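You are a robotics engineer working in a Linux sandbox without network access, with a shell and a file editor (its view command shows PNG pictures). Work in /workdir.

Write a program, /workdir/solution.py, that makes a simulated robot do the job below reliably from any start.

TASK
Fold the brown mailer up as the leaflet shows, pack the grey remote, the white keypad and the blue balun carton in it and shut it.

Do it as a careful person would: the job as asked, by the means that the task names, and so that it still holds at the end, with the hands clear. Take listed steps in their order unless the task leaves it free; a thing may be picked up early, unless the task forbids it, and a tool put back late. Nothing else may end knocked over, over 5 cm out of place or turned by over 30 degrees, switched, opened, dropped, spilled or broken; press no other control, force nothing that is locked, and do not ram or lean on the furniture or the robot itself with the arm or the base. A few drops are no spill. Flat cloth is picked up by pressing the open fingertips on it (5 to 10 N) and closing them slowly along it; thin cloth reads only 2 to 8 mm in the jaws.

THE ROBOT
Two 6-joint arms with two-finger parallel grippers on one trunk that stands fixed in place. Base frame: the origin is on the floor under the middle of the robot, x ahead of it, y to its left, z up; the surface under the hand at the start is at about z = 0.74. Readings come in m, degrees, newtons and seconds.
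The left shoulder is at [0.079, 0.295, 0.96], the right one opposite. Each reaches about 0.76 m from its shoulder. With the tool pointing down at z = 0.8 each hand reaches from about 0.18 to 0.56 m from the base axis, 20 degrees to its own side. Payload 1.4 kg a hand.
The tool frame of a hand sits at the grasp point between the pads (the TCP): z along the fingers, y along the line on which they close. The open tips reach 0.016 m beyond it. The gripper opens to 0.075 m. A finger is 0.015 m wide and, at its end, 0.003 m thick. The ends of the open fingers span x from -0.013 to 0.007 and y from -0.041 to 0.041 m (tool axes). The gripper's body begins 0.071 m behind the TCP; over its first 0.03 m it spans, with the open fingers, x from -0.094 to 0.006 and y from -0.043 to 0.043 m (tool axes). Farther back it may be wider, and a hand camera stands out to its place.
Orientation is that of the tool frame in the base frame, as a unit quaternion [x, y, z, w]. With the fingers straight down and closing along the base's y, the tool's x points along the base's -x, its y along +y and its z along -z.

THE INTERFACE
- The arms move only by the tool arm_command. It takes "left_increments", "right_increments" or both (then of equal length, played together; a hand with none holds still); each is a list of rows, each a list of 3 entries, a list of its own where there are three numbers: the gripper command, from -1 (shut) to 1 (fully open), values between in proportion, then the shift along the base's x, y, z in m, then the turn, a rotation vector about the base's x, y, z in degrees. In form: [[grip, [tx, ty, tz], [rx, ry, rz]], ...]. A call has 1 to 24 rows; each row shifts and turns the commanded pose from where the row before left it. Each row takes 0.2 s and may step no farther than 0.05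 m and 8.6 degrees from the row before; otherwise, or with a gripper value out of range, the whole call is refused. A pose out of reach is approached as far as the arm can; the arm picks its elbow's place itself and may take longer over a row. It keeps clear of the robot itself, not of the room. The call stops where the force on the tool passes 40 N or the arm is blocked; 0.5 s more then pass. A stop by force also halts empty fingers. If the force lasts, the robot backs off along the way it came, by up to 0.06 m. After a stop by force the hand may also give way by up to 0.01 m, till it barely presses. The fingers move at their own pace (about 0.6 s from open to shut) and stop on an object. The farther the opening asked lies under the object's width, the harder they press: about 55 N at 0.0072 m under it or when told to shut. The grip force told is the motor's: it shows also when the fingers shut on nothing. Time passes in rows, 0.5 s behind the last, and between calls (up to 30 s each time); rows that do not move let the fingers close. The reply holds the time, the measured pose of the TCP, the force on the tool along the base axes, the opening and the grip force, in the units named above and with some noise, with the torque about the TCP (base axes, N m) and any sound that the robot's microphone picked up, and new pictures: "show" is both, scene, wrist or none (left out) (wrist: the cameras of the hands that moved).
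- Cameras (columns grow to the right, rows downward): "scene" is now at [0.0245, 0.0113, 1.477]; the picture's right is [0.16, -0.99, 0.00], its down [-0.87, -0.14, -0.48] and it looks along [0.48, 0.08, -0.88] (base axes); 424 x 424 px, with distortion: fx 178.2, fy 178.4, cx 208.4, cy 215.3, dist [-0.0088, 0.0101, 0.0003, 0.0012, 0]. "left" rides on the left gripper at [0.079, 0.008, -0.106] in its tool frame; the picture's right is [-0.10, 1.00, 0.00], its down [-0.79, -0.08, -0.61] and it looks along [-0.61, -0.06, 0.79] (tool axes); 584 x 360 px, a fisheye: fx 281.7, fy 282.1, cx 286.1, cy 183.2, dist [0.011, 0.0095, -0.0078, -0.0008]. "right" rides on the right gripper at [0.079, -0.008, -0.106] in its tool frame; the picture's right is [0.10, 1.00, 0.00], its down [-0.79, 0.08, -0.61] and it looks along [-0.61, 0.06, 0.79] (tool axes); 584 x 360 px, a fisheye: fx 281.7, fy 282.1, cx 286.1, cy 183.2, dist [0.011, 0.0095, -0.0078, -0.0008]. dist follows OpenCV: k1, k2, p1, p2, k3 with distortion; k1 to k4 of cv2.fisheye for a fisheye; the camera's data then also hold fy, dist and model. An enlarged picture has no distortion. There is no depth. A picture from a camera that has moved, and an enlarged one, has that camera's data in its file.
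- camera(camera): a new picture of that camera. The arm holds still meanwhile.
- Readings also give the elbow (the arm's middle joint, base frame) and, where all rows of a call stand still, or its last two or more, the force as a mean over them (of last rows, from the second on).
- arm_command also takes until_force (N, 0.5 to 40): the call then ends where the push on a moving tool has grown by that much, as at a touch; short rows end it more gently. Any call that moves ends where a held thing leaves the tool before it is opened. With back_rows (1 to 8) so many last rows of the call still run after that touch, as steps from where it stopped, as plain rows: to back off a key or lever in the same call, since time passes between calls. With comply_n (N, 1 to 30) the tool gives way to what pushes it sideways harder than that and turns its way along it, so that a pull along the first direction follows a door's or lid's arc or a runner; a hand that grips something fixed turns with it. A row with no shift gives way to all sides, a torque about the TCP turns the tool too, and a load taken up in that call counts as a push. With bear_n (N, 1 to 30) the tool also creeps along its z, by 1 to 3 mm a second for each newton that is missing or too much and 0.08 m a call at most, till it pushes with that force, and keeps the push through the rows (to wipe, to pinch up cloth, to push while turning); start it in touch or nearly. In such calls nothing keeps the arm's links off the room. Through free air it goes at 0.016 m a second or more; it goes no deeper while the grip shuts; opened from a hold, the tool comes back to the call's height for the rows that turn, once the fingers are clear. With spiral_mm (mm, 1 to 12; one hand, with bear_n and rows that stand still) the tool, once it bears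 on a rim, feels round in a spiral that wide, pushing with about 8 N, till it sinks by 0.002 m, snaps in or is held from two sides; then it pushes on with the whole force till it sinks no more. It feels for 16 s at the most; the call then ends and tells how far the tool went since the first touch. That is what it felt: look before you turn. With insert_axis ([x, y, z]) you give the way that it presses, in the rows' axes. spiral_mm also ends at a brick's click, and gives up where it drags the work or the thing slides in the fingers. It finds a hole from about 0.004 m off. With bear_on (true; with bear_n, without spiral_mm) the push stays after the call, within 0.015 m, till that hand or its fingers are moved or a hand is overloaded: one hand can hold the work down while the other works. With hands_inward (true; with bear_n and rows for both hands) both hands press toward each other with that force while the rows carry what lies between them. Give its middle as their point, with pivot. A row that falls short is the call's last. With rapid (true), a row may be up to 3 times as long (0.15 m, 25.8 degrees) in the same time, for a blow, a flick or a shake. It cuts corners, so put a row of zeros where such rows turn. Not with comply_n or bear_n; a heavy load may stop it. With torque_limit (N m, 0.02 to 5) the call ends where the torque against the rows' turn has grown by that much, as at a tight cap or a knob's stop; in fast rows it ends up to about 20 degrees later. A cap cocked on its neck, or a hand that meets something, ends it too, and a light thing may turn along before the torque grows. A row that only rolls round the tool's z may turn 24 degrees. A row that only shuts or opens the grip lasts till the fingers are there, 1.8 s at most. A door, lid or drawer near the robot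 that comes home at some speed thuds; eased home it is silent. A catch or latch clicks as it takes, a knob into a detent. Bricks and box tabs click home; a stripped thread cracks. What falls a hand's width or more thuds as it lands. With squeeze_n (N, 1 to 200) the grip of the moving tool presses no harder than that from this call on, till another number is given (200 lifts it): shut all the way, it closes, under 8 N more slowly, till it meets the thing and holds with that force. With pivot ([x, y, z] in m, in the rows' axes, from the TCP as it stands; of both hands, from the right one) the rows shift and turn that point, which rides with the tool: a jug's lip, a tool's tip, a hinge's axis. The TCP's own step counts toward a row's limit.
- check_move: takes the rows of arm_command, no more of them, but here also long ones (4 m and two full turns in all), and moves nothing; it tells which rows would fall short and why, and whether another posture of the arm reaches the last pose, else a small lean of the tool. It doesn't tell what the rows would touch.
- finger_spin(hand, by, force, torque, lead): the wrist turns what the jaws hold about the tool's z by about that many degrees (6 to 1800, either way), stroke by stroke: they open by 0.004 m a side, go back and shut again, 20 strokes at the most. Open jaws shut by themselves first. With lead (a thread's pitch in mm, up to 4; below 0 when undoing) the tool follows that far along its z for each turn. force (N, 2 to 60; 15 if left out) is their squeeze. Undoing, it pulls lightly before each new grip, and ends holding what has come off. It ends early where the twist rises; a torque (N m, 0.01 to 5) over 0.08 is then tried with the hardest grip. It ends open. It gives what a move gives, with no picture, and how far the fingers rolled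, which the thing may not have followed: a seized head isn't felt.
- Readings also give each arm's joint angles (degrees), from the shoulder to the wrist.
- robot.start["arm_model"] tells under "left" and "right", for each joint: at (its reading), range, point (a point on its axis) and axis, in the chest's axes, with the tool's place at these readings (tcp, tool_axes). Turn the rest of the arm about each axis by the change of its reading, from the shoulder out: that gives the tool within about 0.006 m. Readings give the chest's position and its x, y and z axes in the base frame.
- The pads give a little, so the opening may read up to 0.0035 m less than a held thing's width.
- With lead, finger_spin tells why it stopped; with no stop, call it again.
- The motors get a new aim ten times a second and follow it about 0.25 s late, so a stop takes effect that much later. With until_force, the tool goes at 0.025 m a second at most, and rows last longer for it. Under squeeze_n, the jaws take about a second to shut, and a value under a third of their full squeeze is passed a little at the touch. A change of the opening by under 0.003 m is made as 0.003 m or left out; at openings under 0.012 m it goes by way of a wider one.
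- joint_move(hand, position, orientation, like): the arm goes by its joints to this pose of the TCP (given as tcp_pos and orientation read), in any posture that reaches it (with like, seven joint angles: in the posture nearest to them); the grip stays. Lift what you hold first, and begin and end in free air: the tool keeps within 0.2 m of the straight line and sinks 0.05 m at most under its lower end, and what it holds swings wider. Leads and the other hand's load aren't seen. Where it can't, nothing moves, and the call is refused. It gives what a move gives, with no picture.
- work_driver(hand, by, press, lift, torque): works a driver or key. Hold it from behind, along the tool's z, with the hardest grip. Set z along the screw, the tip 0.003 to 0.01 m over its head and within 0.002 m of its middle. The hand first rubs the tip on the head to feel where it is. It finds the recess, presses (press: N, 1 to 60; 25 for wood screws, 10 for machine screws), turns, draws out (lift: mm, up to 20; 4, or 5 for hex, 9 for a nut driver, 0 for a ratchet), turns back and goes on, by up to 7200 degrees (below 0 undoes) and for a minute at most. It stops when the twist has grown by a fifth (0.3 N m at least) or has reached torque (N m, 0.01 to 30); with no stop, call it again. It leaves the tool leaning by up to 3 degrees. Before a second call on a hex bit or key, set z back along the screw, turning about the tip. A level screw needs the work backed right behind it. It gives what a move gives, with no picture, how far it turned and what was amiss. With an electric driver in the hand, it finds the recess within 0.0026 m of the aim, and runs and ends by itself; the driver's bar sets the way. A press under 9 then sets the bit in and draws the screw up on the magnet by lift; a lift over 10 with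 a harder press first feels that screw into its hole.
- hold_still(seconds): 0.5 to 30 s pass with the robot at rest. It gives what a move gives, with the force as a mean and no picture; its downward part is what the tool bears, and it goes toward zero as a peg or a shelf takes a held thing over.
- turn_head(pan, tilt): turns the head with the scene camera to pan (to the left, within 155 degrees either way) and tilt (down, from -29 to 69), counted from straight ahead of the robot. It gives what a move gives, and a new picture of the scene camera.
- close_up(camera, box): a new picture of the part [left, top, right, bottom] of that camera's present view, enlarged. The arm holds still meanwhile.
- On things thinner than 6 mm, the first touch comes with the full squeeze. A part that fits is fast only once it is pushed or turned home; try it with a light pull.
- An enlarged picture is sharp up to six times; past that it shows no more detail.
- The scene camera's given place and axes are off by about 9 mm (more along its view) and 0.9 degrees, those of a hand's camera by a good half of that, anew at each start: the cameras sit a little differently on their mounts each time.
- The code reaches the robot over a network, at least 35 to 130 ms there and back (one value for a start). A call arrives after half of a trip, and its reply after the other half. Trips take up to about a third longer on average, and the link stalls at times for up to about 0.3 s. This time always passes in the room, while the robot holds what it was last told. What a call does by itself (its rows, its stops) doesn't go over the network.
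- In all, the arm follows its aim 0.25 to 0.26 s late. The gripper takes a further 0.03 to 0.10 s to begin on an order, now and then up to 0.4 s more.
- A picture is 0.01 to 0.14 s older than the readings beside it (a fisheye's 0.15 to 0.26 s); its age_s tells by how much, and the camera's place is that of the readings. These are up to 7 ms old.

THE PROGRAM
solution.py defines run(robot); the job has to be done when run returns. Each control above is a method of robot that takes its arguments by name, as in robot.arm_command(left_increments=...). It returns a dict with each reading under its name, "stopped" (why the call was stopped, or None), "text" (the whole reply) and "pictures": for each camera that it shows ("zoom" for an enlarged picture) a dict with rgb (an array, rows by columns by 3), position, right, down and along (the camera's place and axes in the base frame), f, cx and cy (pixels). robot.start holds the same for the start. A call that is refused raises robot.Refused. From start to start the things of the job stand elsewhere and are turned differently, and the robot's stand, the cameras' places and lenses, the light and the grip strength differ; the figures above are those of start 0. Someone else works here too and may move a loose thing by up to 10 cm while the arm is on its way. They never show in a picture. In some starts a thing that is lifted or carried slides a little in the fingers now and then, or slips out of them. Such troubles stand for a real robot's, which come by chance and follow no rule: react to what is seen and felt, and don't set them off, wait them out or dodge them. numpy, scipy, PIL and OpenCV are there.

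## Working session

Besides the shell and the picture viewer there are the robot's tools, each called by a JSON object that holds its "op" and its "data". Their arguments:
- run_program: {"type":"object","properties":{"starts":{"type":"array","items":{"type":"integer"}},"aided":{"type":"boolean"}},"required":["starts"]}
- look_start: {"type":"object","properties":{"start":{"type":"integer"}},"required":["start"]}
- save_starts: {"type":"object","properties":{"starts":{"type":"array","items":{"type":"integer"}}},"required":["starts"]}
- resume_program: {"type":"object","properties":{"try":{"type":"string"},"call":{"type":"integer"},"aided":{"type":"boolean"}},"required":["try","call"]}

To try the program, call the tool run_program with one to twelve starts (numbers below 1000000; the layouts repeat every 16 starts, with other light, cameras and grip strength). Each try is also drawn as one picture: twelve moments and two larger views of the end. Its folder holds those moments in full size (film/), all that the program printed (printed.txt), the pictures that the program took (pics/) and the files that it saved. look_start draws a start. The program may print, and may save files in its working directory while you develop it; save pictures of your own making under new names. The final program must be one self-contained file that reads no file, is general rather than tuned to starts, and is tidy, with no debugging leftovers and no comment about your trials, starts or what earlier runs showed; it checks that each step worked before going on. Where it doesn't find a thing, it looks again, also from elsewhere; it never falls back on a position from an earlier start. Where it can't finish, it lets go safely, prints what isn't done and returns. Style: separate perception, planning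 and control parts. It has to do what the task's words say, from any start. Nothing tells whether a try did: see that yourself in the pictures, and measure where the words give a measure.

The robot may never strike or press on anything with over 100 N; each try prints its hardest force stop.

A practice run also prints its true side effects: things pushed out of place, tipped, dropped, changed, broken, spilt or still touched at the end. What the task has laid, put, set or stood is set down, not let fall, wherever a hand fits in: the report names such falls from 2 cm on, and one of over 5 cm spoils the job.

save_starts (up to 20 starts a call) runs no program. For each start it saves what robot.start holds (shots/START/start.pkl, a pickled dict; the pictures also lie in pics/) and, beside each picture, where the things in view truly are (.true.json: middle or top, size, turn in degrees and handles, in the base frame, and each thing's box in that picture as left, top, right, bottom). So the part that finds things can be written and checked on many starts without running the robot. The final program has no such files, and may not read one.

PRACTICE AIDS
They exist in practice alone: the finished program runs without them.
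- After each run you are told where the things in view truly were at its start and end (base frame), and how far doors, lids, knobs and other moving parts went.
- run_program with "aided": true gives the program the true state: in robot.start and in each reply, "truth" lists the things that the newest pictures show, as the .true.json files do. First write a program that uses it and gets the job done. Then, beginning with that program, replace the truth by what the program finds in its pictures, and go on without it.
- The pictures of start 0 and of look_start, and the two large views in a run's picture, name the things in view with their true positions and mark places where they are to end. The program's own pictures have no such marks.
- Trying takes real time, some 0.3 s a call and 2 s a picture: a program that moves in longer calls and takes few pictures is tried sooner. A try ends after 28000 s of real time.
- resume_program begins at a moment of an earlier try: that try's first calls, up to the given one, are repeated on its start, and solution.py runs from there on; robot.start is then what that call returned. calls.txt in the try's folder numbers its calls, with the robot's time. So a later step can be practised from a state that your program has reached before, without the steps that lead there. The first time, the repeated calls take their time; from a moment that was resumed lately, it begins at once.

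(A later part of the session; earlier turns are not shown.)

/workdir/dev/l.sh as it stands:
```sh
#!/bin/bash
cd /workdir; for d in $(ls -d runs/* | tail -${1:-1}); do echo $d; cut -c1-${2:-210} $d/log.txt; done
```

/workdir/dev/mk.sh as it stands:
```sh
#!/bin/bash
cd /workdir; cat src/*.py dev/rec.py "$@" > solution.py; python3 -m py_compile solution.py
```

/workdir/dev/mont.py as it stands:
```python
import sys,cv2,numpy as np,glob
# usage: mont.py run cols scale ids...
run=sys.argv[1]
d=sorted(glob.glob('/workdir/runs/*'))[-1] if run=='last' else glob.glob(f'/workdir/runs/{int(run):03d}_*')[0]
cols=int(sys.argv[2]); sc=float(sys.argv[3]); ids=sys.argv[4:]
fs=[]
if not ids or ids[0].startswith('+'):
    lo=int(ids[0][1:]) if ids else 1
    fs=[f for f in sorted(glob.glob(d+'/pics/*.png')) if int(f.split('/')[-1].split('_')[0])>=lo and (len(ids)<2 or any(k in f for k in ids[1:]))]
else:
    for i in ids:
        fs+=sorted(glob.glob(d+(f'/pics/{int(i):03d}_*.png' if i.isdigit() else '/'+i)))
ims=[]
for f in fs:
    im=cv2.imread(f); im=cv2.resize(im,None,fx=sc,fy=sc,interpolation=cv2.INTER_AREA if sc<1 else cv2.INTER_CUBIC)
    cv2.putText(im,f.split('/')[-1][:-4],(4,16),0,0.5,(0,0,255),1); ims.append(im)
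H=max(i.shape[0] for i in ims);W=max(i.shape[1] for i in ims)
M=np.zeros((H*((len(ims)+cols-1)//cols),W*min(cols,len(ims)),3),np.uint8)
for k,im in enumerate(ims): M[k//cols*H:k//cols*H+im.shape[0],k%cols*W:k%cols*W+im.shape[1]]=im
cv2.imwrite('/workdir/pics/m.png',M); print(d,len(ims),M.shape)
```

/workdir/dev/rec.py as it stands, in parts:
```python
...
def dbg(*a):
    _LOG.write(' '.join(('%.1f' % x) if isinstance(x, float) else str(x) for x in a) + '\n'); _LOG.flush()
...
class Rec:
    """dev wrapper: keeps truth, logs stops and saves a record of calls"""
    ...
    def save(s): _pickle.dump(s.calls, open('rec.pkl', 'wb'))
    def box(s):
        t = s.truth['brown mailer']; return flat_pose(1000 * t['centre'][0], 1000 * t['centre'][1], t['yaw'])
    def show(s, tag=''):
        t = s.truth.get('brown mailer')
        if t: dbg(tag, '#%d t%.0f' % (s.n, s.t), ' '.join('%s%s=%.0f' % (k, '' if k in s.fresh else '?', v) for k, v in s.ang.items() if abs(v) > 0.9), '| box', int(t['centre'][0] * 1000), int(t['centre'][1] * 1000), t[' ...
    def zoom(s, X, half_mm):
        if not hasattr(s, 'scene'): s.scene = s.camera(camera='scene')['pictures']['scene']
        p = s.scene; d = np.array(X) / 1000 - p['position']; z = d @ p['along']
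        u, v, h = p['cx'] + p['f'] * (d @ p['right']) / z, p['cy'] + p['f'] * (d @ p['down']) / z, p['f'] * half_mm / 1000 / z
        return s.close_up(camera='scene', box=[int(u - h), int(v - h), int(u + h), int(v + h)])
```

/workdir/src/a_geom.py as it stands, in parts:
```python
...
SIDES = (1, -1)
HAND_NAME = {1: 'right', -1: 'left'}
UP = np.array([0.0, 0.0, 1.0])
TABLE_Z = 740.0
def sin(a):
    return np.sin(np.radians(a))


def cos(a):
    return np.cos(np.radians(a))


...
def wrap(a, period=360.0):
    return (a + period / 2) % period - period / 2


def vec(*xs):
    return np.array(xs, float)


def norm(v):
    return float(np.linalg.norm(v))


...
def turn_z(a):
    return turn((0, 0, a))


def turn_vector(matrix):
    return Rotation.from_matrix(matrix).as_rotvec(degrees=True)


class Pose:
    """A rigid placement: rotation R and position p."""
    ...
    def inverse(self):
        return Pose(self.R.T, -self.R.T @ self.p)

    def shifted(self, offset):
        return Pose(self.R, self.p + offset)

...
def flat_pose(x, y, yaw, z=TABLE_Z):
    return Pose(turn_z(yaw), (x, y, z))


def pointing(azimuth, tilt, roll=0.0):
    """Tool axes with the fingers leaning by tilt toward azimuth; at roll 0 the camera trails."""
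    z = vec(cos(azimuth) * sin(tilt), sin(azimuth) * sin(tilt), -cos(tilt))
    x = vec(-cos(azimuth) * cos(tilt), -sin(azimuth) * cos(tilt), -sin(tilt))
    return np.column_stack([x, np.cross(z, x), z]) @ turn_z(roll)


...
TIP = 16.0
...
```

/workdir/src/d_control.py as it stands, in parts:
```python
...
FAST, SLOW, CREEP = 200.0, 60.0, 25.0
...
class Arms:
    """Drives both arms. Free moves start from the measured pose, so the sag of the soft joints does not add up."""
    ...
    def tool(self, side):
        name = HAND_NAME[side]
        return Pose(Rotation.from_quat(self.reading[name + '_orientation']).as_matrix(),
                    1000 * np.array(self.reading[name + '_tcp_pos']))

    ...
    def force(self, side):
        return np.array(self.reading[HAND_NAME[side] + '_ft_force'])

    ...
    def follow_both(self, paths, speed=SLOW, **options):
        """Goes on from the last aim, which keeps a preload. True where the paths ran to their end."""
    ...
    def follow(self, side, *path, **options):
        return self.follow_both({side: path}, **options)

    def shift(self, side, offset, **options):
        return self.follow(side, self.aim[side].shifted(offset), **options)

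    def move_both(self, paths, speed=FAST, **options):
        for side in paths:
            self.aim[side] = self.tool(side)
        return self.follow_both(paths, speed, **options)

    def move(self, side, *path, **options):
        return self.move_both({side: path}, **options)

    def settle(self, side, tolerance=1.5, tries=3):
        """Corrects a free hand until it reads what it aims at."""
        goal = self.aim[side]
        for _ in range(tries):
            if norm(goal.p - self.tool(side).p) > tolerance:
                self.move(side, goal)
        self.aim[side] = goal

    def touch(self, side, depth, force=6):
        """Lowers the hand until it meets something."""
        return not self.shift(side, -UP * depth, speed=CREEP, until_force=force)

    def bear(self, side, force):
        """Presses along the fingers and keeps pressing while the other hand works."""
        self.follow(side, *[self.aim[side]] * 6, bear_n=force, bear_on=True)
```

View /workdir/pics/m.png

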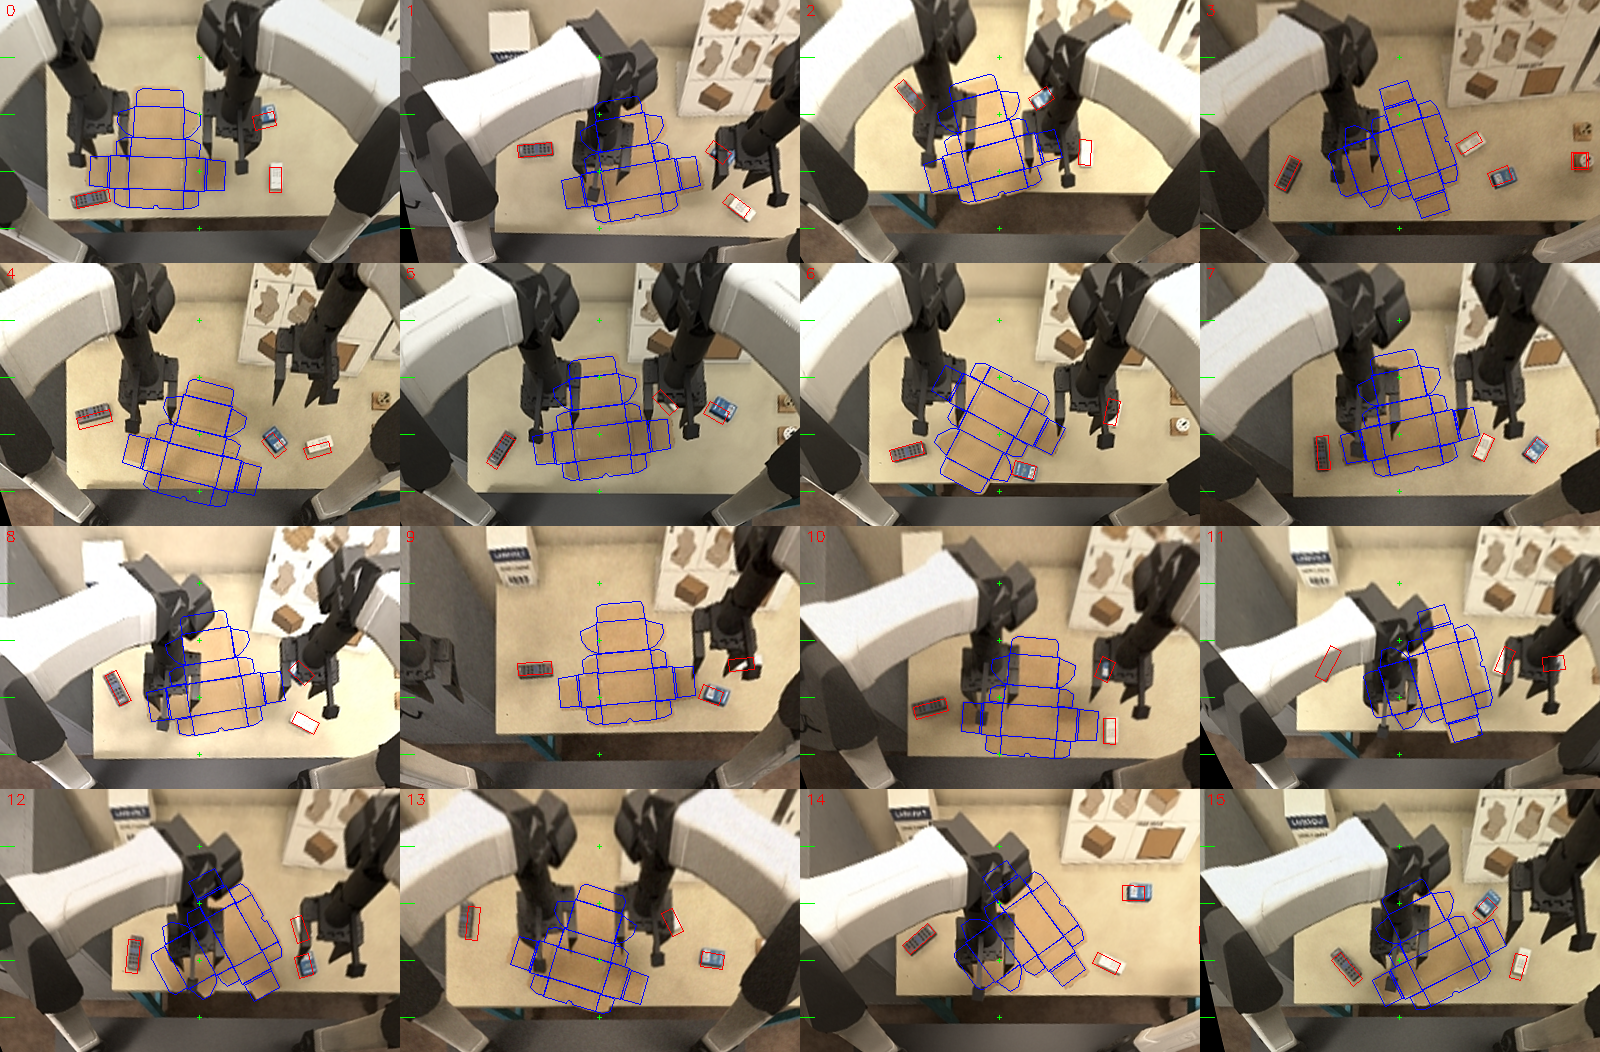

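```bash
cd /workdir; cat > dev/xh.py <<'E'
def at(B,X,R,tip=(0,0,TIP)): return B@Pose(R,np.array(X,float)-R@np.array(tip,float))
def rep(s,tag,tip=(0,0,TIP)):
    T=A.tool(s); B=r.box(); dbg(tag,'tip',B.inverse()(T(tip)),'err',B.R.T@(T.p-A.aim[s].p),'rot',B.R.T@turn_vector(T.R@A.aim[s].R.T),'F',B.R.T@A.force(s),'oF',B.R.T@A.force(-s))
def run(robot):
    global r,A
    r=Rec(robot); A=Arms(r)
    try: body()
    finally: r.save()
DOWN=pointing(0,0,0)
def park(*sides): A.move_both({s:[Pose(DOWN,(300,-330*s,930))] for s in sides or SIDES})
def hold(s,X,R=None,gap=40,F=22,over=110):
    B=r.box(); R=pointing(90,0,0) if R is None else R
    A.move(s,gap,at(B,(X[0],X[1],over),R),at(B,(X[0],X[1],25),R)); A.settle(s,3,tries=1)
    A.touch(s,45); A.bear(s,F); rep(s,'hold')
def release(s,up=100): A.shift(s,UP*up,speed=FAST)
def drag(goal,F=4):
    for k in range(8):
        B=r.box(); c=B((0,20,0)); d=goal((0,20,0))-c; a=wrap(goal.yaw-B.yaw)
        if norm(d)<8 and abs(a)<2: break
        f=min(1,50/max(abs(a),1)); a*=f/0.75; d=d*f/0.75
        P=lambda s,t,z: Pose(DOWN,c+d*t+turn_z(a*(t-0.5))@vec(0,-s*85,0)+UP*z)
        A.move_both({s:[0,P(s,0,70),P(s,0,36)] for s in SIDES})
        for s in SIDES: A.touch(s,40)
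        z={s:A.aim[s].p[2]-TABLE_Z for s in SIDES}
        A.follow_both({s:[A.aim[s]]*2+[P(s,t,z[s]) for t in (0.33,0.67,1)] for s in SIDES},speed=80,bear_n=F)
        dbg(A.force(1),A.force(-1))
        A.follow_both({s:[A.aim[s].shifted(UP*50)] for s in SIDES},speed=FAST); r.show('drag %s %.0f'%(d,a))
def lift_edge(s,X,az,roll,r0,to=45,tilt=15,F=4,gap=40,verbose=True):
    B=r.box(); R=pointing(az,tilt,roll); d=vec(cos(az),sin(az),0); tip=(0,np.sign(R[:,1]@d)*-gap/2,TIP); X=vec(*X,0)
    A.move(s,gap,at(B,X-10*d+UP*100,R,tip),at(B,X-10*d+UP*22,R,tip)); A.settle(s,1.5,tries=2)
    A.touch(s,32); rep(s,'touch',tip)
    A.shift(s,B.R@d*28,speed=20,bear_n=2); rep(s,'slid',tip)
    T=A.tool(s); T=Pose(B.R@R,T(tip)-B.R@R@tip); A0=A.aim[s]
    for th in (5,10,20,30,to):
        A.follow(s,A0.shifted(B.R@(d*r0*(1-cos(th))+UP*r0*sin(th))),speed=30)
        if verbose: rep(s,'lift %d'%th,tip); r.show()
    A.shift(s,B.R@(-d*40+UP*10)); r.show('lifted')
    return B.inverse()(T(tip))[2]
E
cat > dev/x5.py <<'E'
def body():
    r.scene=r.turn_head(pan=0,tilt=60)['pictures']['scene']
    drag(flat_pose(400,0,-90)); park()
    hold(-1,(-30,25))
    z0=lift_edge(1,(146.5,-85),180,90,51.7)
    r.zoom(r.box()((120,-80,0)),100)
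E
dev/mk.sh dev/xh.py dev/x5.py
```

```text
(no output)
```

{"op": "run_program", "data": {"starts": [8], "aided": true}}

```text
start 8: the program ran to its end; ended at 89 s after 59 calls; force stops 0; side effects: spares box is still touched; picture: runs/028_start8/film.png
truly, at the start (base frame, m): brown mailer middle [0.404, -0.056, 0.741], turned -81.0 degrees; grey remote middle [0.433, 0.285, 0.748], turned -63.0 degrees; brown mailer inside top [0.408, -0.055, 0.743], turned -81.0 degrees; white keypad middle [0.31, -0.368, 0.748], turned 151.0 degrees; blue balun carton middle [0.486, -0.356, 0.748], turned 136.0 degrees; brown mailer left front ear middle [0.298, 0.049, 0.741], turned to -0.0 degrees (shut 90.0, open 0.0); brown mailer right front ear middle [0.334, -0.188, 0.741], turned to -0.0 degrees (shut 90.0, open 0.0); brown mailer left outer wall middle [0.384, 0.075, 0.741], turned to -0.0 degrees (shut 90.0, open 0.0); brown mailer left wall top middle [0.378, 0.111, 0.741], turned to 0.0 degrees (shut 90.0, open 0.0); brown mailer front wall middle [0.315, -0.069, 0.741], turned to 0.0 degrees (shut 90.0, open 0.0); brown mailer right wall top middle [0.429, -0.223, 0.741], turned to 0.0 degrees (shut 90.0, open 0.0); brown mailer right inner wall middle [0.435, -0.259, 0.741], turned to 0.0 degrees (shut 90.0, open 0.0); brown mailer left inner wall middle [0.372, 0.147, 0.741], turned to 0.0 degrees (shut 90.0, open 0.0); brown mailer right outer wall middle [0.424, -0.186, 0.741], turned to -0.0 degrees (shut 90.0, open 0.0); brown mailer left back ear middle [0.473, 0.076, 0.741], turned to 0.0 degrees (shut 90.0, open 0.0); brown mailer right back ear middle [0.509, -0.161, 0.741], turned to 0.0 degrees (shut 90.0, open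 0.0)
truly, at the end (base frame, m): brown mailer middle [0.399, -0.006, 0.741], turned -88.0 degrees; grey remote middle [0.433, 0.285, 0.748], turned -63.0 degrees; brown mailer inside top [0.403, -0.006, 0.743], turned -88.0 degrees; white keypad middle [0.31, -0.368, 0.748], turned 151.0 degrees; blue balun carton middle [0.486, -0.356, 0.748], turned 136.0 degrees; brown mailer right front ear middle [0.316, -0.129, 0.742], turned to 0.9 degrees (shut 90.0, open 0.0); brown mailer back wall middle [0.489, -0.002, 0.741], turned to 0.0 degrees (shut 90.0, open 0.0); brown mailer right outer wall middle [0.405, -0.138, 0.741], turned to 0.0 degrees (shut 90.0, open 0.0); brown mailer left outer wall middle [0.394, 0.126, 0.741], turned to 0.0 degrees (shut 90.0, open 0.0); brown mailer left back ear middle [0.483, 0.117, 0.742], turned to 0.1 degrees (shut 90.0, open 0.0); brown mailer right wall top middle [0.406, -0.175, 0.742], turned to 0.0 degrees (shut 90.0, open 0.0); brown mailer front wall middle [0.31, -0.01, 0.742], turned to 0.1 degrees (shut 90.0, open 0.0); brown mailer right inner wall middle [0.407, -0.211, 0.742], turned to -0.0 degrees (shut 90.0, open 0.0); brown mailer left wall top middle [0.393, 0.163, 0.742], turned to 0.1 degrees (shut 90.0, open 0.0); brown mailer left front ear middle [0.306, 0.11, 0.742], turned to 0.1 degrees (shut 90.0, open 0.0); brown mailer lid middle [0.578, 0.001, 0.742], turned to -0.0 degrees (shut 90.0, open 0.0)
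truly, parts that move: brown mailer left front ear turns from 90 (shut) to 0 (open) degrees: -0 at the start, -0 to 0.1 on the way, 0.1 at the end; brown mailer right front ear turns from 90 (shut) to 0 (open) degrees: -0 at the start, -0 to 1.4 on the way, 0.9 at the end; brown mailer left outer wall turns from 90 (shut) to 0 (open) degrees: -0 at the start, -0 to -0 on the way, 0 at the end; brown mailer left wall top turns from 90 (shut) to 0 (open) degrees: 0 at the start, 0 to 0.1 on the way, 0.1 at the end; brown mailer front wall turns from 90 (shut) to 0 (open) degrees: 0 at the start, 0 to 0.1 on the way, 0.1 at the end; brown mailer right wall top turns from 90 (shut) to 0 (open) degrees: 0 at the start, 0 to 0 on the way, 0 at the end; brown mailer right inner wall turns from 90 (shut) to 0 (open) degrees: 0 at the start, 0 to 0 on the way, -0 at the end; brown mailer left inner wall turns from 90 (shut) to 0 (open) degrees: 0 at the start, 0 to 0 on the way, 0 at the end
```

```bash
cd /workdir; dev/l.sh
```

```text
runs/028_start8
[-4.6 -4.4  5.6] [ 3.8 -7.2  5.5]
drag [-5.  70.5  0. ] -12 #7 t11  | box 398 -15 -86.0 
[-5.6 -6.3  8.7] [-7.2  0.7  7.2]
drag [ 2.7 18.1  0. ] -5 #12 t19  | box 399 -7 -87.0 
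[-2.7 -5.2  8.6] [-7.8  1.   6.7]
drag [1.4 7.9 0. ] -4 #17 t27  | box 399 -7 -87.0 
[ 4.3 -0.6  7.6] [-5.4 -0.2  6.6]
drag [1.4 7.9 0. ] -4 #22 t35  | box 399 -7 -87.0 
[ 6.4 -0.6  9.4] [-7.7  1.   7.2]
drag [1.4 7.9 0. ] -4 #27 t42  | box 399 -7 -87.0 
[ 6.3 -1.1 10.3] [ 0.2 -2.5  6.3]
drag [1.4 7.9 0. ] -4 #32 t50  | box 399 -7 -87.0 
[ 4.2 -2.6 11.1] [-7.2  2.1  7. ]
drag [1.4 7.9 0. ] -4 #37 t58  | box 400 -6 -88.0 
[ 2.4 -2.   9.2] [-0.9 -1.3 10.2]
drag [0.  7.1 0. ] -3 #42 t65  | box 400 -6 -88.0 
hold tip [-24.6  24.8   1.1] err [ 0.1 -2.9 -5.2] rot [-1.  -0.7  0.3] F [-0.   2.1 23.7] oF [ 0.1 -0.   0. ]
touch tip [154.6 -86.7   0.3] err [0. 0. 0.] rot [0. 0. 0.] F [ 1.1 -2.3  0.7] oF [-1.5  1.4 24.6]
slid tip [149.6 -87.8   0.3] err [20.9 -2.5 -1.6] rot [ 0.4 -5.9  0.9] F [10.4 -4.8  2.7] oF [-0.9  1.7 22.7]
lift 5 tip [149.5 -87.5   2.1] err [21.  -2.1 -4.3] rot [ 0.3 -5.9  0.7] F [ 7.5 -0.8 -3.8] oF [-1.5  1.6 23.7]
 #53 t83 fearR=1 | box 399 -6 -88.0 
lift 10 tip [132.7 -85.1   9.1] err [ 6.3  0.4 -0.6] rot [ 0.3 -1.5  0.2] F [ 0.8  0.8 -2.1] oF [-2.3  1.5 23.8]
 #54 t84  | box 399 -6 -88.0 
lift 20 tip [125.  -81.8  17.3] err [ 1.4  3.5 -0.8] rot [ 1.  -0.2  0.1] F [ 1.5  0.6 -3.6] oF [-1.5  1.3 23.1]
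 #55 t85  | box 399 -6 -88.0 
lift 30 tip [121.5 -81.9  26. ] err [ 1.7  3.4 -0.1] rot [ 1.1 -0.1  0.1] F [-0.  -0.3 -3.4] oF [-0.9  2.1 23. ]
 #56 t86  | box 399 -6 -88.0 
lift 45 tip [112.8 -81.9  37.1] err [1.3 3.4 0.2] rot [ 1.  -0.   0.2] F [ 0.5 -0.3 -3.2] oF [-1.1  1.6 24.5]
 #57 t87  | box 399 -6 -88.0 
lifted #58 t88  | box 399 -6 -88.0 
```

```bash
cd /workdir; grep -n "" runs/028_start8/calls.txt | sed -n 44,56p | cut -c1-150; cat > dev/x5.py <<'E'
def wz(s): return r.close_up(camera=HAND_NAME[s],box=[196,150,376,300])
def body():
    s=1; B=r.box()
    for tilt,gap,pre in ((25,50,22),):
        R=pointing(180,tilt,90); d=vec(-1,0,0); tip=(0,np.sign(R[:,1]@d)*-gap/2,TIP); X=vec(146.5,-85,0)
        A.move(s,gap,at(B,X-10*d+UP*60,R,tip),at(B,X-10*d+UP*22,R,tip)); A.settle(s,1.5,tries=2)
        A.touch(s,32); rep(s,'touch',tip); wz(s)
        A.shift(s,B.R@d*pre,speed=20,bear_n=2); rep(s,'slid',tip); wz(s)
        for k in range(8):
            A.shift(s,B.R@vec(0,0,1.5),speed=30); rep(s,'lift',tip); r.show()
            if k in(1,2,3,5): wz(s)
        A.shift(s,B.R@(-d*40+UP*10)); r.show('lifted')
E
dev/mk.sh dev/xh.py dev/x5.py
```

```text
44:44 70.4 s arm_command
45:45 71.2 s arm_command
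46:46 73.1 s arm_command
47:47 74.8 s arm_command
48:48 77.0 s arm_command
49:49 77.8 s arm_command
50:50 78.5 s arm_command
51:51 80.5 s arm_command
52:52 82.5 s arm_command
53:53 83.2 s arm_command
54:54 84.0 s arm_command
55:55 85.0 s arm_command
56:56 85.9 s arm_command
```

{"op": "resume_program", "data": {"try": "028_start8", "call": 48, "aided": true}}

```text
start 8: the program ran to its end; ended at 92 s after 21 calls; force stops 0; side effects: spares box is still touched; picture: runs/029_start8/film.png
truly, at the start (base frame, m): brown mailer middle [0.404, -0.056, 0.741], turned -81.0 degrees; grey remote middle [0.433, 0.285, 0.748], turned -63.0 degrees; brown mailer inside top [0.408, -0.055, 0.743], turned -81.0 degrees; white keypad middle [0.31, -0.368, 0.748], turned 151.0 degrees; blue balun carton middle [0.486, -0.356, 0.748], turned 136.0 degrees; brown mailer left front ear middle [0.298, 0.049, 0.741], turned to -0.0 degrees (shut 90.0, open 0.0); brown mailer right front ear middle [0.334, -0.188, 0.741], turned to -0.0 degrees (shut 90.0, open 0.0); brown mailer left outer wall middle [0.384, 0.075, 0.741], turned to -0.0 degrees (shut 90.0, open 0.0); brown mailer left wall top middle [0.378, 0.111, 0.741], turned to 0.0 degrees (shut 90.0, open 0.0); brown mailer front wall middle [0.315, -0.069, 0.741], turned to 0.0 degrees (shut 90.0, open 0.0); brown mailer right wall top middle [0.429, -0.223, 0.741], turned to 0.0 degrees (shut 90.0, open 0.0); brown mailer right inner wall middle [0.435, -0.259, 0.741], turned to 0.0 degrees (shut 90.0, open 0.0); brown mailer left inner wall middle [0.372, 0.147, 0.741], turned to 0.0 degrees (shut 90.0, open 0.0); brown mailer right outer wall middle [0.424, -0.186, 0.741], turned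 to -0.0 degrees (shut 90.0, open 0.0); brown mailer left back ear middle [0.473, 0.076, 0.741], turned to 0.0 degrees (shut 90.0, open 0.0); brown mailer right back ear middle [0.509, -0.161, 0.741], turned to 0.0 degrees (shut 90.0, open 0.0)
truly, at the end (base frame, m): brown mailer middle [0.4, -0.006, 0.741], turned -88.0 degrees; grey remote middle [0.433, 0.285, 0.748], turned -63.0 degrees; brown mailer inside top [0.404, -0.006, 0.743], turned -88.0 degrees; white keypad middle [0.31, -0.368, 0.748], turned 151.0 degrees; blue balun carton middle [0.486, -0.356, 0.748], turned 136.0 degrees; brown mailer right front ear middle [0.316, -0.13, 0.742], turned to 0.1 degrees (shut 90.0, open 0.0); brown mailer back wall middle [0.49, -0.002, 0.741], turned to 0.0 degrees (shut 90.0, open 0.0); brown mailer right wall top middle [0.407, -0.175, 0.742], turned to 0.0 degrees (shut 90.0, open 0.0); brown mailer right outer wall middle [0.405, -0.138, 0.741], turned to 0.0 degrees (shut 90.0, open 0.0); brown mailer left outer wall middle [0.394, 0.126, 0.741], turned to 0.0 degrees (shut 90.0, open 0.0); brown mailer right inner wall middle [0.408, -0.211, 0.742], turned to -0.0 degrees (shut 90.0, open 0.0); brown mailer left back ear middle [0.483, 0.117, 0.742], turned to 0.1 degrees (shut 90.0, open 0.0); brown mailer front wall middle [0.31, -0.01, 0.742], turned to 0.1 degrees (shut 90.0, open 0.0); brown mailer left wall top middle [0.392, 0.162, 0.742], turned to 0.0 degrees (shut 90.0, open 0.0); brown mailer left front ear middle [0.306, 0.11, 0.742], turned to 0.1 degrees (shut 90.0, open 0.0); brown mailer lid middle [0.578, 0.001, 0.742], turned to -0.0 degrees (shut 90.0, open 0.0)
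truly, parts that move: brown mailer left front ear turns from 90 (shut) to 0 (open) degrees: -0 at the start, -0 to 0.1 on the way, 0.1 at the end; brown mailer right front ear turns from 90 (shut) to 0 (open) degrees: -0 at the start, -0 to 0.3 on the way, 0.1 at the end; brown mailer left outer wall turns from 90 (shut) to 0 (open) degrees: -0 at the start, -0 to -0 on the way, 0 at the end; brown mailer left wall top turns from 90 (shut) to 0 (open) degrees: 0 at the start, 0 to 0.1 on the way, 0 at the end; brown mailer front wall turns from 90 (shut) to 0 (open) degrees: 0 at the start, 0 to 0.1 on the way, 0.1 at the end; brown mailer right wall top turns from 90 (shut) to 0 (open) degrees: 0 at the start, 0 to 0 on the way, 0 at the end; brown mailer right inner wall turns from 90 (shut) to 0 (open) degrees: 0 at the start, 0 to 0 on the way, -0 at the end; brown mailer left inner wall turns from 90 (shut) to 0 (open) degrees: 0 at the start, 0 to 0 on the way, 0 at the end
```

```bash
cd /workdir; dev/l.sh; python3 dev/mont.py last 3 1 +49 zoom
```

```text
runs/029_start8
touch tip [155.2 -84.8   0.5] err [0. 0. 0.] rot [0. 0. 0.] F [1.1 2.1 1.3] oF [-0.7  1.3 23.2]
slid tip [149.2 -86.5   1. ] err [14.4 -2.  -0.6] rot [ 0.3 -3.6  0.6] F [6.9 0.4 1. ] oF [-0.   1.7 23.1]
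lift tip [149.4 -86.5   1.1] err [14.5 -1.9 -2. ] rot [ 0.2 -3.8  0.6] F [ 6.3 -2.4 -0.8] oF [-0.9  1.  23.5]
 #9 t85  | box 400 -6 -88.0 
lift tip [149.4 -86.5   2.2] err [14.5 -1.9 -2.4] rot [ 0.2 -3.8  0.6] F [ 6.8 -0.  -3.6] oF [-0.5  1.3 23.8]
 #10 t86  | box 400 -6 -88.0 
lift tip [142.6 -86.7   6.2] err [ 8.4 -2.   0.6] rot [-0.  -2.2  0.6] F [ 0.4  0.8 -3.6] oF [-1.5  2.3 23.6]
 #12 t87  | box 400 -6 -88.0 
lift tip [138.5 -85.    9. ] err [ 4.9 -0.3  2.2] rot [ 0.1 -0.9  0.3] F [ 0.6  0.4 -3.4] oF [-1.7  1.4 23.4]
 #14 t88  | box 400 -6 -88.0 
lift tip [138.3 -83.6  11. ] err [4.7 0.9 2.8] rot [ 0.5 -0.8  0.2] F [-0.8  3.7 -2. ] oF [-1.6  1.9 23.1]
 #16 t89  | box 400 -6 -88.0 
lift tip [137.8 -83.4  11.4] err [4.2 1.  1.7] rot [ 0.6 -0.7  0.3] F [ 0.6  2.1 -3.3] oF [-2.4  1.4 23.4]
 #17 t89  | box 400 -6 -88.0 
lift tip [137.4 -83.2  13.1] err [3.8 1.2 1.9] rot [ 0.6 -0.7  0.5] F [ 0.5 -0.7 -3.4] oF [-1.5  1.4 23.6]
 #19 t90  | box 400 -6 -88.0 
lift tip [138.  -83.1  14.4] err [4.4 1.3 1.7] rot [ 0.6 -0.7  0.3] F [ 0.1 -0.  -3.8] oF [-1.8  1.1 23.3]
 #20 t91  | box 400 -6 -88.0 
lifted #21 t92  | box 400 -6 -88.0 
/workdir/runs/029_start8 6 (1168, 1752, 3)
```

View /workdir/pics/m.png

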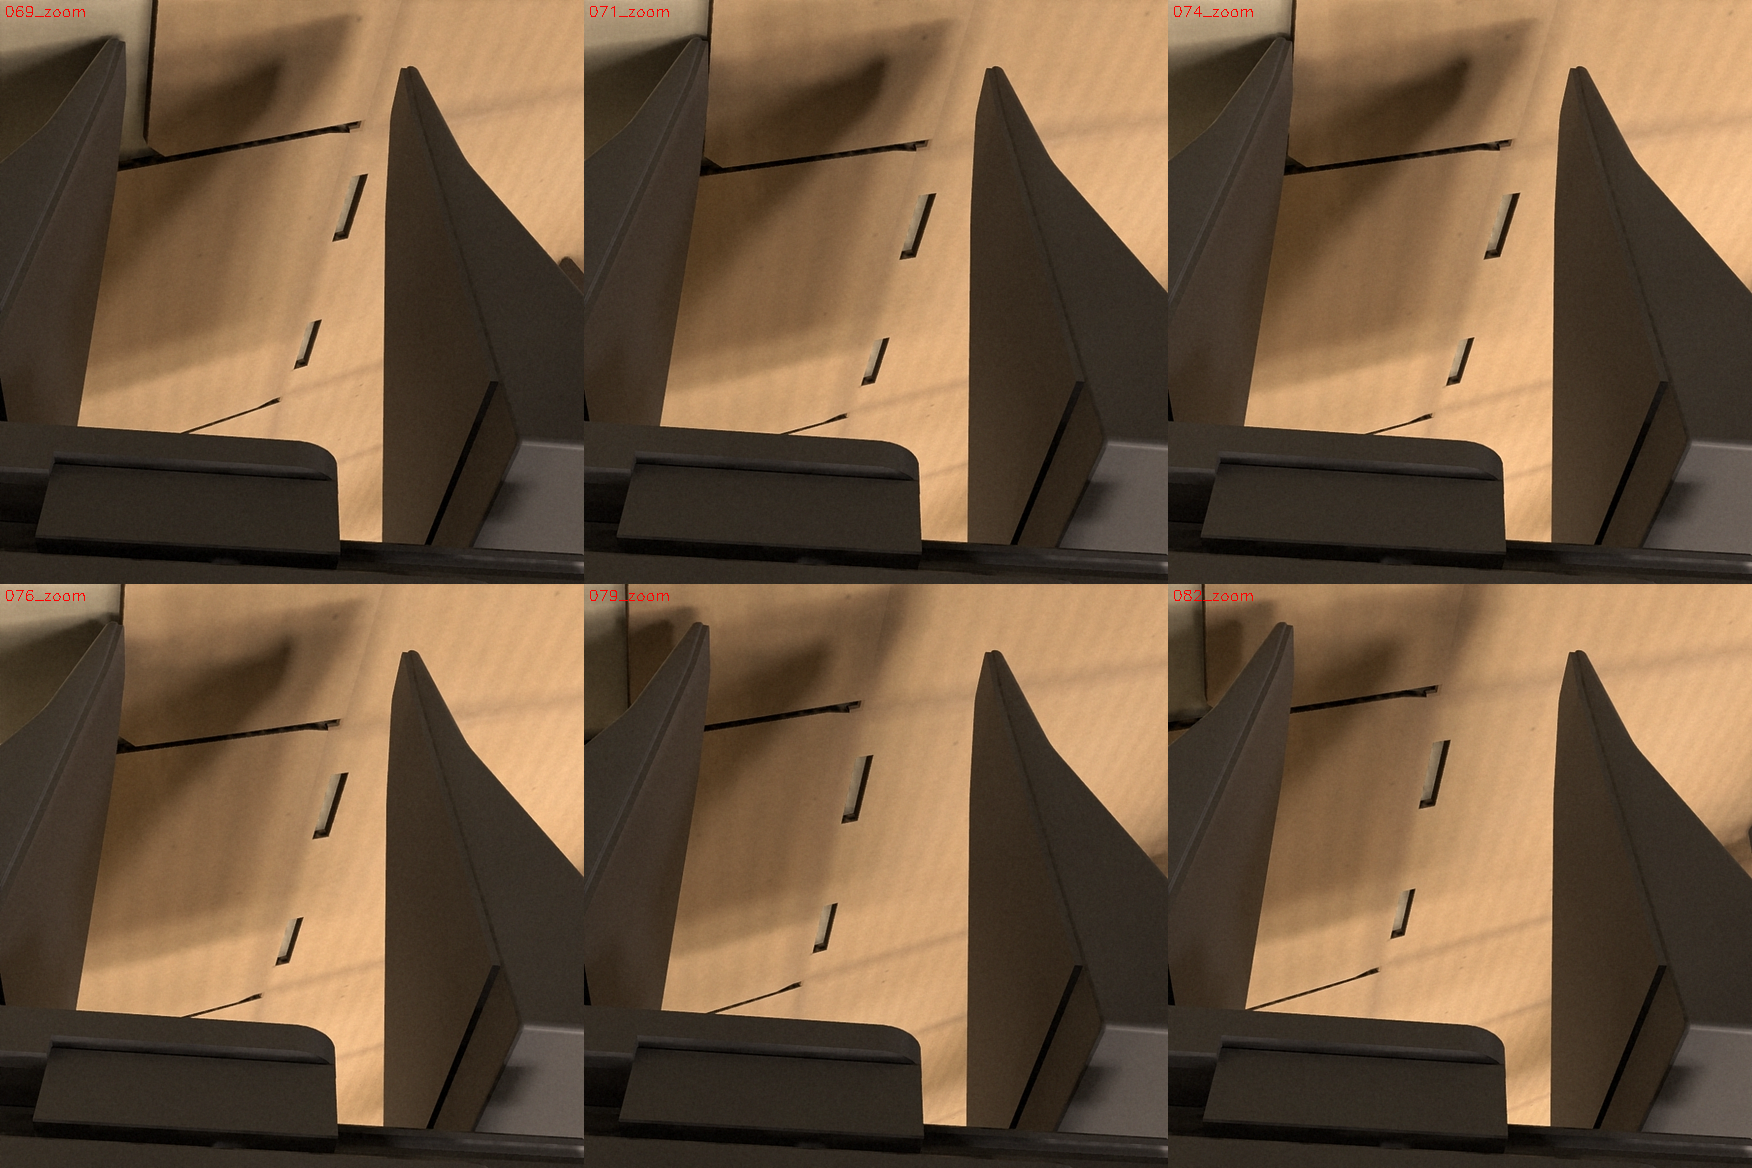

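```bash
cd /workdir; for f in dev/e2.py dev/e3.py dev/e7.py; do echo "== $f"; cut -c1-220 $f | head -32; done; ls runs/007_start5 runs/014_start5; cut -c1-150 runs/007_start5/printed.txt | head -40
```

```text
== dev/e2.py
LOG=open('log.txt','w')
def print(*a):
    LOG.write(' '.join(str(x) for x in a)+'\n'); LOG.flush()
import pickle
def run(robot):
    b=Bot(robot); rec=[]
    cam=np.array([0.04,0,1.5]); X=np.array([0.36,-0.1,1.05]); d=unit(X-cam)
    z=np.array([0,1,0.]); z=unit(z-d*(z@d))
    b.go(left=[([0.25,0.45,1.03],DOWN)],right=[(X,tool(z,-np.cross(d,z)))],wait=4)
    b.head(-10,52)
    for x,g in [(-np.cross(d,z),1),(-d,1),(-d,-1),(-np.cross(d,z),-1),(d,-1)]:
        b.go(right=[(X,tool(z,x),g)],wait=5); b.rep('right')
        r=b.zoom(X-0.05*z,36); rec.append((b.pose('right'),r['pictures']['zoom']))
    pickle.dump(rec,open('rec.pkl','wb'))
    b.go(right=[(X,tool(z,-np.cross(d,z)),1),([0.3,-0.2,0.95],DOWN)])
    rec=[]
    for p,R in [([0.42,0.15,0.92],DOWN),([0.42,0.15,0.85],DOWN),([0.42,0.15,0.78],DOWN),([0.42,0.15,0.85],Rz(60)@DOWN),([0.42,0.15,0.85],Rz(60)@Ry(-40)@DOWN),([0.42,0.15,0.85],Ry(-40)@DOWN),([0.42,0.15,0.85],Rz(120)@DOWN
        b.go(right=[(p,R)],wait=3); b.rep('right')
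        r=robot.camera(camera='right'); rec.append((b.pose('right'),b.last['right_joint angles'],r['pictures']['right']))
    b.go(right=[([0.3,-0.2,0.95],DOWN)])
    for p,R in [([0.42,0.15,0.92],DOWN),([0.42,0.15,0.85],DOWN),([0.42,0.15,0.78],DOWN),([0.42,0.15,0.85],Rz(-60)@DOWN),([0.42,0.15,0.85],Rz(-60)@Ry(-40)@DOWN),([0.42,0.15,0.85],Ry(-40)@DOWN),([0.42,0.15,0.85],Rz(-120)@D
        b.go(left=[(p,R)],wait=3); b.rep('left')
        r=robot.camera(camera='left'); rec.append((b.pose('left'),b.last['left_joint angles'],r['pictures']['left']))
    pickle.dump(rec,open('rec2.pkl','wb'))
== dev/e3.py
def run(robot):
    b=Bot(robot); B=Box(b)
    b.head(-10,60)
    RL=B.T([0.3,0,-1],[0,-1,0])
    b.go(left=[B.at((-20,0,60),RL,g=-1),B.at((-20,0,12),RL)])
    b.go(left=[B.at((-20,0,-10),RL)],v=0.005,until_force=3)
    b.go(left=[(None,None)],wait=5,bear_n=10,bear_on=True); print(B.loc(b,'left'))
    tip=(0,-37.5,16)
    for tilt in (45,20):
        R=B.T([-sd(tilt),0,-cd(tilt)],[0,-1,0])
        b.go(right=[B.at((255,0,70),R,tip,1),B.at((255,0,12),R,tip)],wait=1)
        b.go(right=[B.at((255,0,-15),R,tip)],v=0.005,until_force=3); z0=B.loc(b,'right',tip)[2]; print('z0',z0)
        b.zoom(B.P(230,0,0),20)
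        for x,z in [(245,0),(240,0),(236,0),(232,0),(228,0),(227,3),(226,6),(224,12),(220,20),(215,30)]:
            b.go(right=[B.at((x,0,z0+z),R,tip)],v=0.003); print(x,z,B.loc(b,'right',tip),b.force('right')); b.angles()
            if x in (228,224,215): b.zoom(B.P(230,0,0),20)
        b.go(right=[B.at((255,0,70),R,tip,1)]); b.angles()
== dev/e7.py
def G(gap): return gap/37.5-1
def run(robot):
    r=robot.hold_still(seconds=0.5); robot.start.update(r)
    b=Bot(robot); B=Box(b); b.head(-10,60)
    tip=(0,0,16); h='right'
    def Rt(a): return B.T([-sd(a),0,-cd(a)],[0,-1,0])
    RL=B.T([0.6,0,-1],[0,-1,0])
    b.go(left=[B.at((-20,0,30),RL),B.at((-60,0,30),RL),B.at((-60,0,10),RL)])
    b.go(left=[B.at((-60,0,-10),RL)],v=0.005,until_force=3)
    b.go(left=[(b.cmd['left'][0]-[0,0,0.008],None)],wait=1)
    b.go(right=[B.at((200,0,160),Rt(5),tip),B.at((100,0,160),Rt(5),tip),B.at((100,0,115),Rt(5),tip)]); b.angles()
    for x,z in [(145,110),(170,95),(195,70),(210,40)]:
        b.go(right=[B.at((x,0,z),Rt(5),tip)],v=0.01); b.take(robot.hold_still(seconds=5)); b.angles()
        b.go(right=[B.at((x-20,0,z+20),Rt(5),tip),B.at((100,0,115),Rt(5),tip)],v=0.02); print('->'); b.angles()
    b.go(right=[B.at((100,0,170),Rt(5),tip),B.at((270,0,150),Rt(30),tip),B.at((260,0,30),Rt(50),tip),B.at((190,0,30),Rt(50),tip)]); b.angles()
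    for x,z in [(160,70),(120,100),(85,100),(60,90),(55,70),(58,55),(65,42),(75,35),(85,30)]:
        b.go(right=[B.at((x,0,z),Rt(max(0,min(50,(x-60)*0.6)) if z>60 else 0),tip)],v=0.01); print(x,z,B.loc(b,h),b.force(h)); b.angles()
        if x in (85,55,65): b.zoom(B.P(90,0,40),25)
runs/007_start5:
calls.txt
film
film.png
log.txt
pics
printed.txt
solution.py

runs/014_start5:
calls.txt
film
film.png
log.txt
pics
printed.txt
solution.py
```

```bash
cd /workdir; cut -c1-150 runs/007_start5/log.txt | head -70; tail -22 runs/014_start5/solution.py | cut -c1-200; grep -n "def go" -A32 dev/lib0.py | cut -c1-170 | head -50
```

```text
STOP stopped in row 4 (left hand): the force on the tool changed by as much as was asked; the commanded pose now lies on the row's line, as far along 
[-21.7  -0.4   2.5]
STOP stopped in row 5 (right hand): the force on the tool changed by as much as was asked; the commanded pose now lies on the row's line, as far along
z0 1.5
245 0 [249.5  -1.8   1.6] [ 5.  -5.9  1.5]
   {} [0.373, -0.007, 0.741] -83.0 0
240 0 [247.   -1.1   1.2] [ 5.8 -8.5  6.1]
   {} [0.373, -0.007, 0.741] -83.0 0
236 0 [242.8  -0.3   1.1] [ 5.  -6.4  3.6]
   {} [0.373, -0.007, 0.741] -83.0 0
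232 0 [240.3  -0.2   1.2] [ 5.4 -8.8  5. ]
   {} [0.373, -0.007, 0.741] -83.0 0
228 0 [235.9   0.6   1.3] [ 4.1 -6.5  3.8]
   {} [0.373, -0.007, 0.741] -83.0 0
227 3 [234.9  -0.    1.5] [ 4.7 -8.   1.9]
   {} [0.373, -0.007, 0.741] -83.0 0
226 6 [234.9   0.1   1.9] [ 5.5 -6.7 -0.4]
   {} [0.373, -0.007, 0.741] -83.0 0
224 12 [227.9   2.1   8.2] [ 4.6 -1.9 -3.1]
   {} [0.373, -0.007, 0.741] -83.0 0
220 20 [223.3   2.2  17.3] [ 6.  -1.3 -3.7]
   {} [0.373, -0.007, 0.741] -83.0 0
215 30 [218.6   2.8  27.6] [ 5.1 -1.8 -3. ]
   {} [0.373, -0.007, 0.741] -83.0 0
   {} [0.373, -0.007, 0.741] -83.0 0
STOP stopped in row 6 (right hand): the force on the tool changed by as much as was asked; the commanded pose now lies on the row's line, as far along
z0 0.4
245 0 [246.5   2.1   1.2] [-3.9 -1.1  1.8]
   {} [0.373, -0.007, 0.741] -83.0 0
240 0 [241.4   2.2   1.4] [-3.9 -0.8  1.7]
   {} [0.373, -0.007, 0.741] -83.0 0
236 0 [237.5   2.2   1.7] [ 0.4 -1.4  0.8]
   {} [0.373, -0.007, 0.741] -83.0 0
232 0 [234.9   1.4   1. ] [-1.1 -2.1  1.3]
   {} [0.373, -0.007, 0.741] -83.0 0
228 0 [234.3   1.6   0.7] [-1.1 -2.5  2.8]
   {} [0.373, -0.007, 0.741] -83.0 0
227 3 [234.1   1.6   1.1] [-1.5 -3.3 -1.1]
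   {} [0.373, -0.007, 0.741] -83.0 0
226 6 [234.1   1.7   2.7] [ 3.6 -2.8 -3.5]
   {} [0.373, -0.007, 0.741] -83.0 0
224 12 [233.6   1.6   8.3] [ 1.2 -2.5 -2.9]
   {'right outer wall': 2.0, 'right wall top': 0.9, 'right inner wall': 0.7} [0.373, -0.007, 0.741] -83.0 0
220 20 [232.4   1.5  16.3] [ 1.1 -3.4 -3.3]
   {'right outer wall': 3.2, 'right wall top': 3.1, 'right inner wall': 2.8} [0.373, -0.007, 0.741] -83.0 0
215 30 [229.8   1.2  26.3] [ 2.  -5.1 -3. ]
   {'right outer wall': 3.7, 'right wall top': 6.8, 'right inner wall': 6.5} [0.373, -0.007, 0.741] -83.0 0
   {} [0.373, -0.007, 0.741] -83.0 0
import pickle
class Box:
    def __init__(s,b):
        t=b.truth['brown mailer']; s.R=Rz(t['yaw']); s.t=np.array([*t['centre'][:2],0.74])
    def P(s,x,y,z): return s.t+s.R@np.array([x,y,z])/1000
    def T(s,z,x): return s.R@tool(z,x)
    def at(s,X,R,tip=(0,0,16),g=None): return (s.P(*X)-R@np.array(tip)/1000,R,g)
    def loc(s,b,h,tip=(0,0,16)):
        p,R=b.pose(h); return np.round(s.R.T@(p+R@np.array(tip)/1000-s.t)*1000,1)
def sd(a): return np.sin(np.radians(a))
def cd(a): return np.cos(np.radians(a))
def run(robot):
    robot.start.setdefault('left_tcp_pos',None)
    r=robot.hold_still(seconds=0.5); robot.start.update(r)
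    b=Bot(robot); B=Box(b); b.head(-10,60)
    tip=(0,-37.5,16); print(B.loc(b,'right',tip)); b.angles()
    for dx,dz in [(-10,15),(-12,12),(-15,12),(-15,8),(-15,5),(-15,0)]:
        b.go(right=[(b.cmd['right'][0]+B.R@np.array([dx,0,dz])/1000,None)],v=0.006); print(B.loc(b,'right',tip),b.force('right')); b.angles()
    b.zoom(B.P(150,0,30),35)
    b.go(right=[(b.cmd['right'][0]+B.R@np.array([20,0,60])/1000,None),(b.cmd['right'][0]+B.R@np.array([100,0,80])/1000,None)]); b.angles()
    b.take(robot.hold_still(seconds=5)); b.angles()
    b.zoom(B.P(150,0,30),35)
40:    def go(s,left=None,right=None,v=0.03,w=8,wait=0,**kw):
41-        rows={h:s.rows(h,ws,v,w) for h,ws in (('left',left),('right',right)) if ws}
42-        n=max(len(x) for x in rows.values())+wait
43-        for h in rows: rows[h]+=[[rows[h][-1][0],[0,0,0],[0,0,0]]]*(n-len(rows[h]))
44-        show=kw.pop('show','none')
45-        for i in range(0,n,24):
46-            c=s.r.check_move(**{h+'_increments':x[i:i+24] for h,x in rows.items()})
47-            if 'short' in c['text'] and 'would' in c['text']: print('CHECK',c['text'][:400])
48-            r=s.take(s.r.arm_command(**{h+'_increments':x[i:i+24] for h,x in rows.items()},show=show if i+24>=n else 'none',**kw))
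49-            for h,x in rows.items():
50-                p,R=s.cmd[h]
51-                for g,t,a in x[i:i+24]: p=p+t; R=rv(a)@R; s.grip[h]=g
52-                s.cmd[h]=(p,R)
53-            if r['stopped']:
54-                print('STOP',r['stopped'][:70])
55-                for h in rows: s.cmd[h]=s.pose(h)
56-                break
57-        return r
58-    def rep(s,h,tag=''):
59-        p,R=s.pose(h); c,C=s.cmd[h]
60-        print(tag,h[0],'t%.1f'%s.last['time_s'],'p',np.round(p*1000,1),'err',np.round((p-c)*1000,1),np.round(Rot.from_matrix(R@C.T).as_rotvec(degrees=True),1),'F',s.fo
61-    def zoom(s,X,half,cam='scene',pic=None):
62-        p=pic or s.scene
63-        d=np.array(X)-p['position']; z=d@p['along']
64-        u,v=p['cx']+p['f']*(d@p['right'])/z, p['cy']+p['f']*(d@p['down'])/z
65-        return s.take(s.r.close_up(camera=cam,box=[int(u-half),int(v-half),int(u+half),int(v+half)]))
66-    def head(s,pan,tilt):
67-        r=s.take(s.r.turn_head(pan=pan,tilt=tilt)); s.scene=r['pictures']['scene']; return r
68-    def angles(s):
69-        print('  ',{n:t['now'] for n,t in s.truth.items() if 'now' in t and abs(t['now'])>0.5}, s.truth['brown mailer']['centre'],s.truth['brown mailer']['yaw'],s.trut
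```

```bash
cd /workdir; cat > dev/x5.py <<'E'
def trial(X,tilt,gap,pre,roll=90,v=15,key='fearR',dz=0):
    s=1; B=r.box()
    R=pointing(180,tilt,roll); d=vec(-1,0,0); tip=(0,np.sign(R[:,1]@d)*-gap/2,TIP); X=vec(*X,0)
    A.move(s,gap,at(B,X-10*d+UP*30,R,tip)); A.move(s,at(B,X-10*d+UP*12,R,tip))
    A.touch(s,32,force=3); L=lambda: B.inverse()(A.tool(s)(tip))[::2]; t0=L()
    A.shift(s,B.R@d*(8+pre)+UP*dz,speed=20); t1=L(); f=B.R.T@A.force(s); out=[]
    for k in range(2):
        A.shift(s,B.R@vec(0,0,6),speed=v); out+=[L(),[r.ang.get(k_) for k_ in key.split()]]
    A.shift(s,B.R@(-d*30),speed=100)
    dbg('tilt',tilt,'gap',gap,'pre',pre,'v',v,'|',t0,t1,'F',f[::2],'|',*out)
def body():
    for tilt,gap,pre in ((20,75,8),(20,75,14),(12,75,8),(12,75,14),(6,75,10),(20,0,10),(10,0,10),(30,0,10)):
        trial((146.5,-85),tilt,gap,pre)
    for tilt,gap,pre in ((20,75,8),(20,75,16),(10,75,10),(20,0,10)):
        trial((237,0),tilt,gap,pre,key='outerR topR innerR')
E
dev/mk.sh dev/xh.py dev/x5.py
```

```text
(no output)
```

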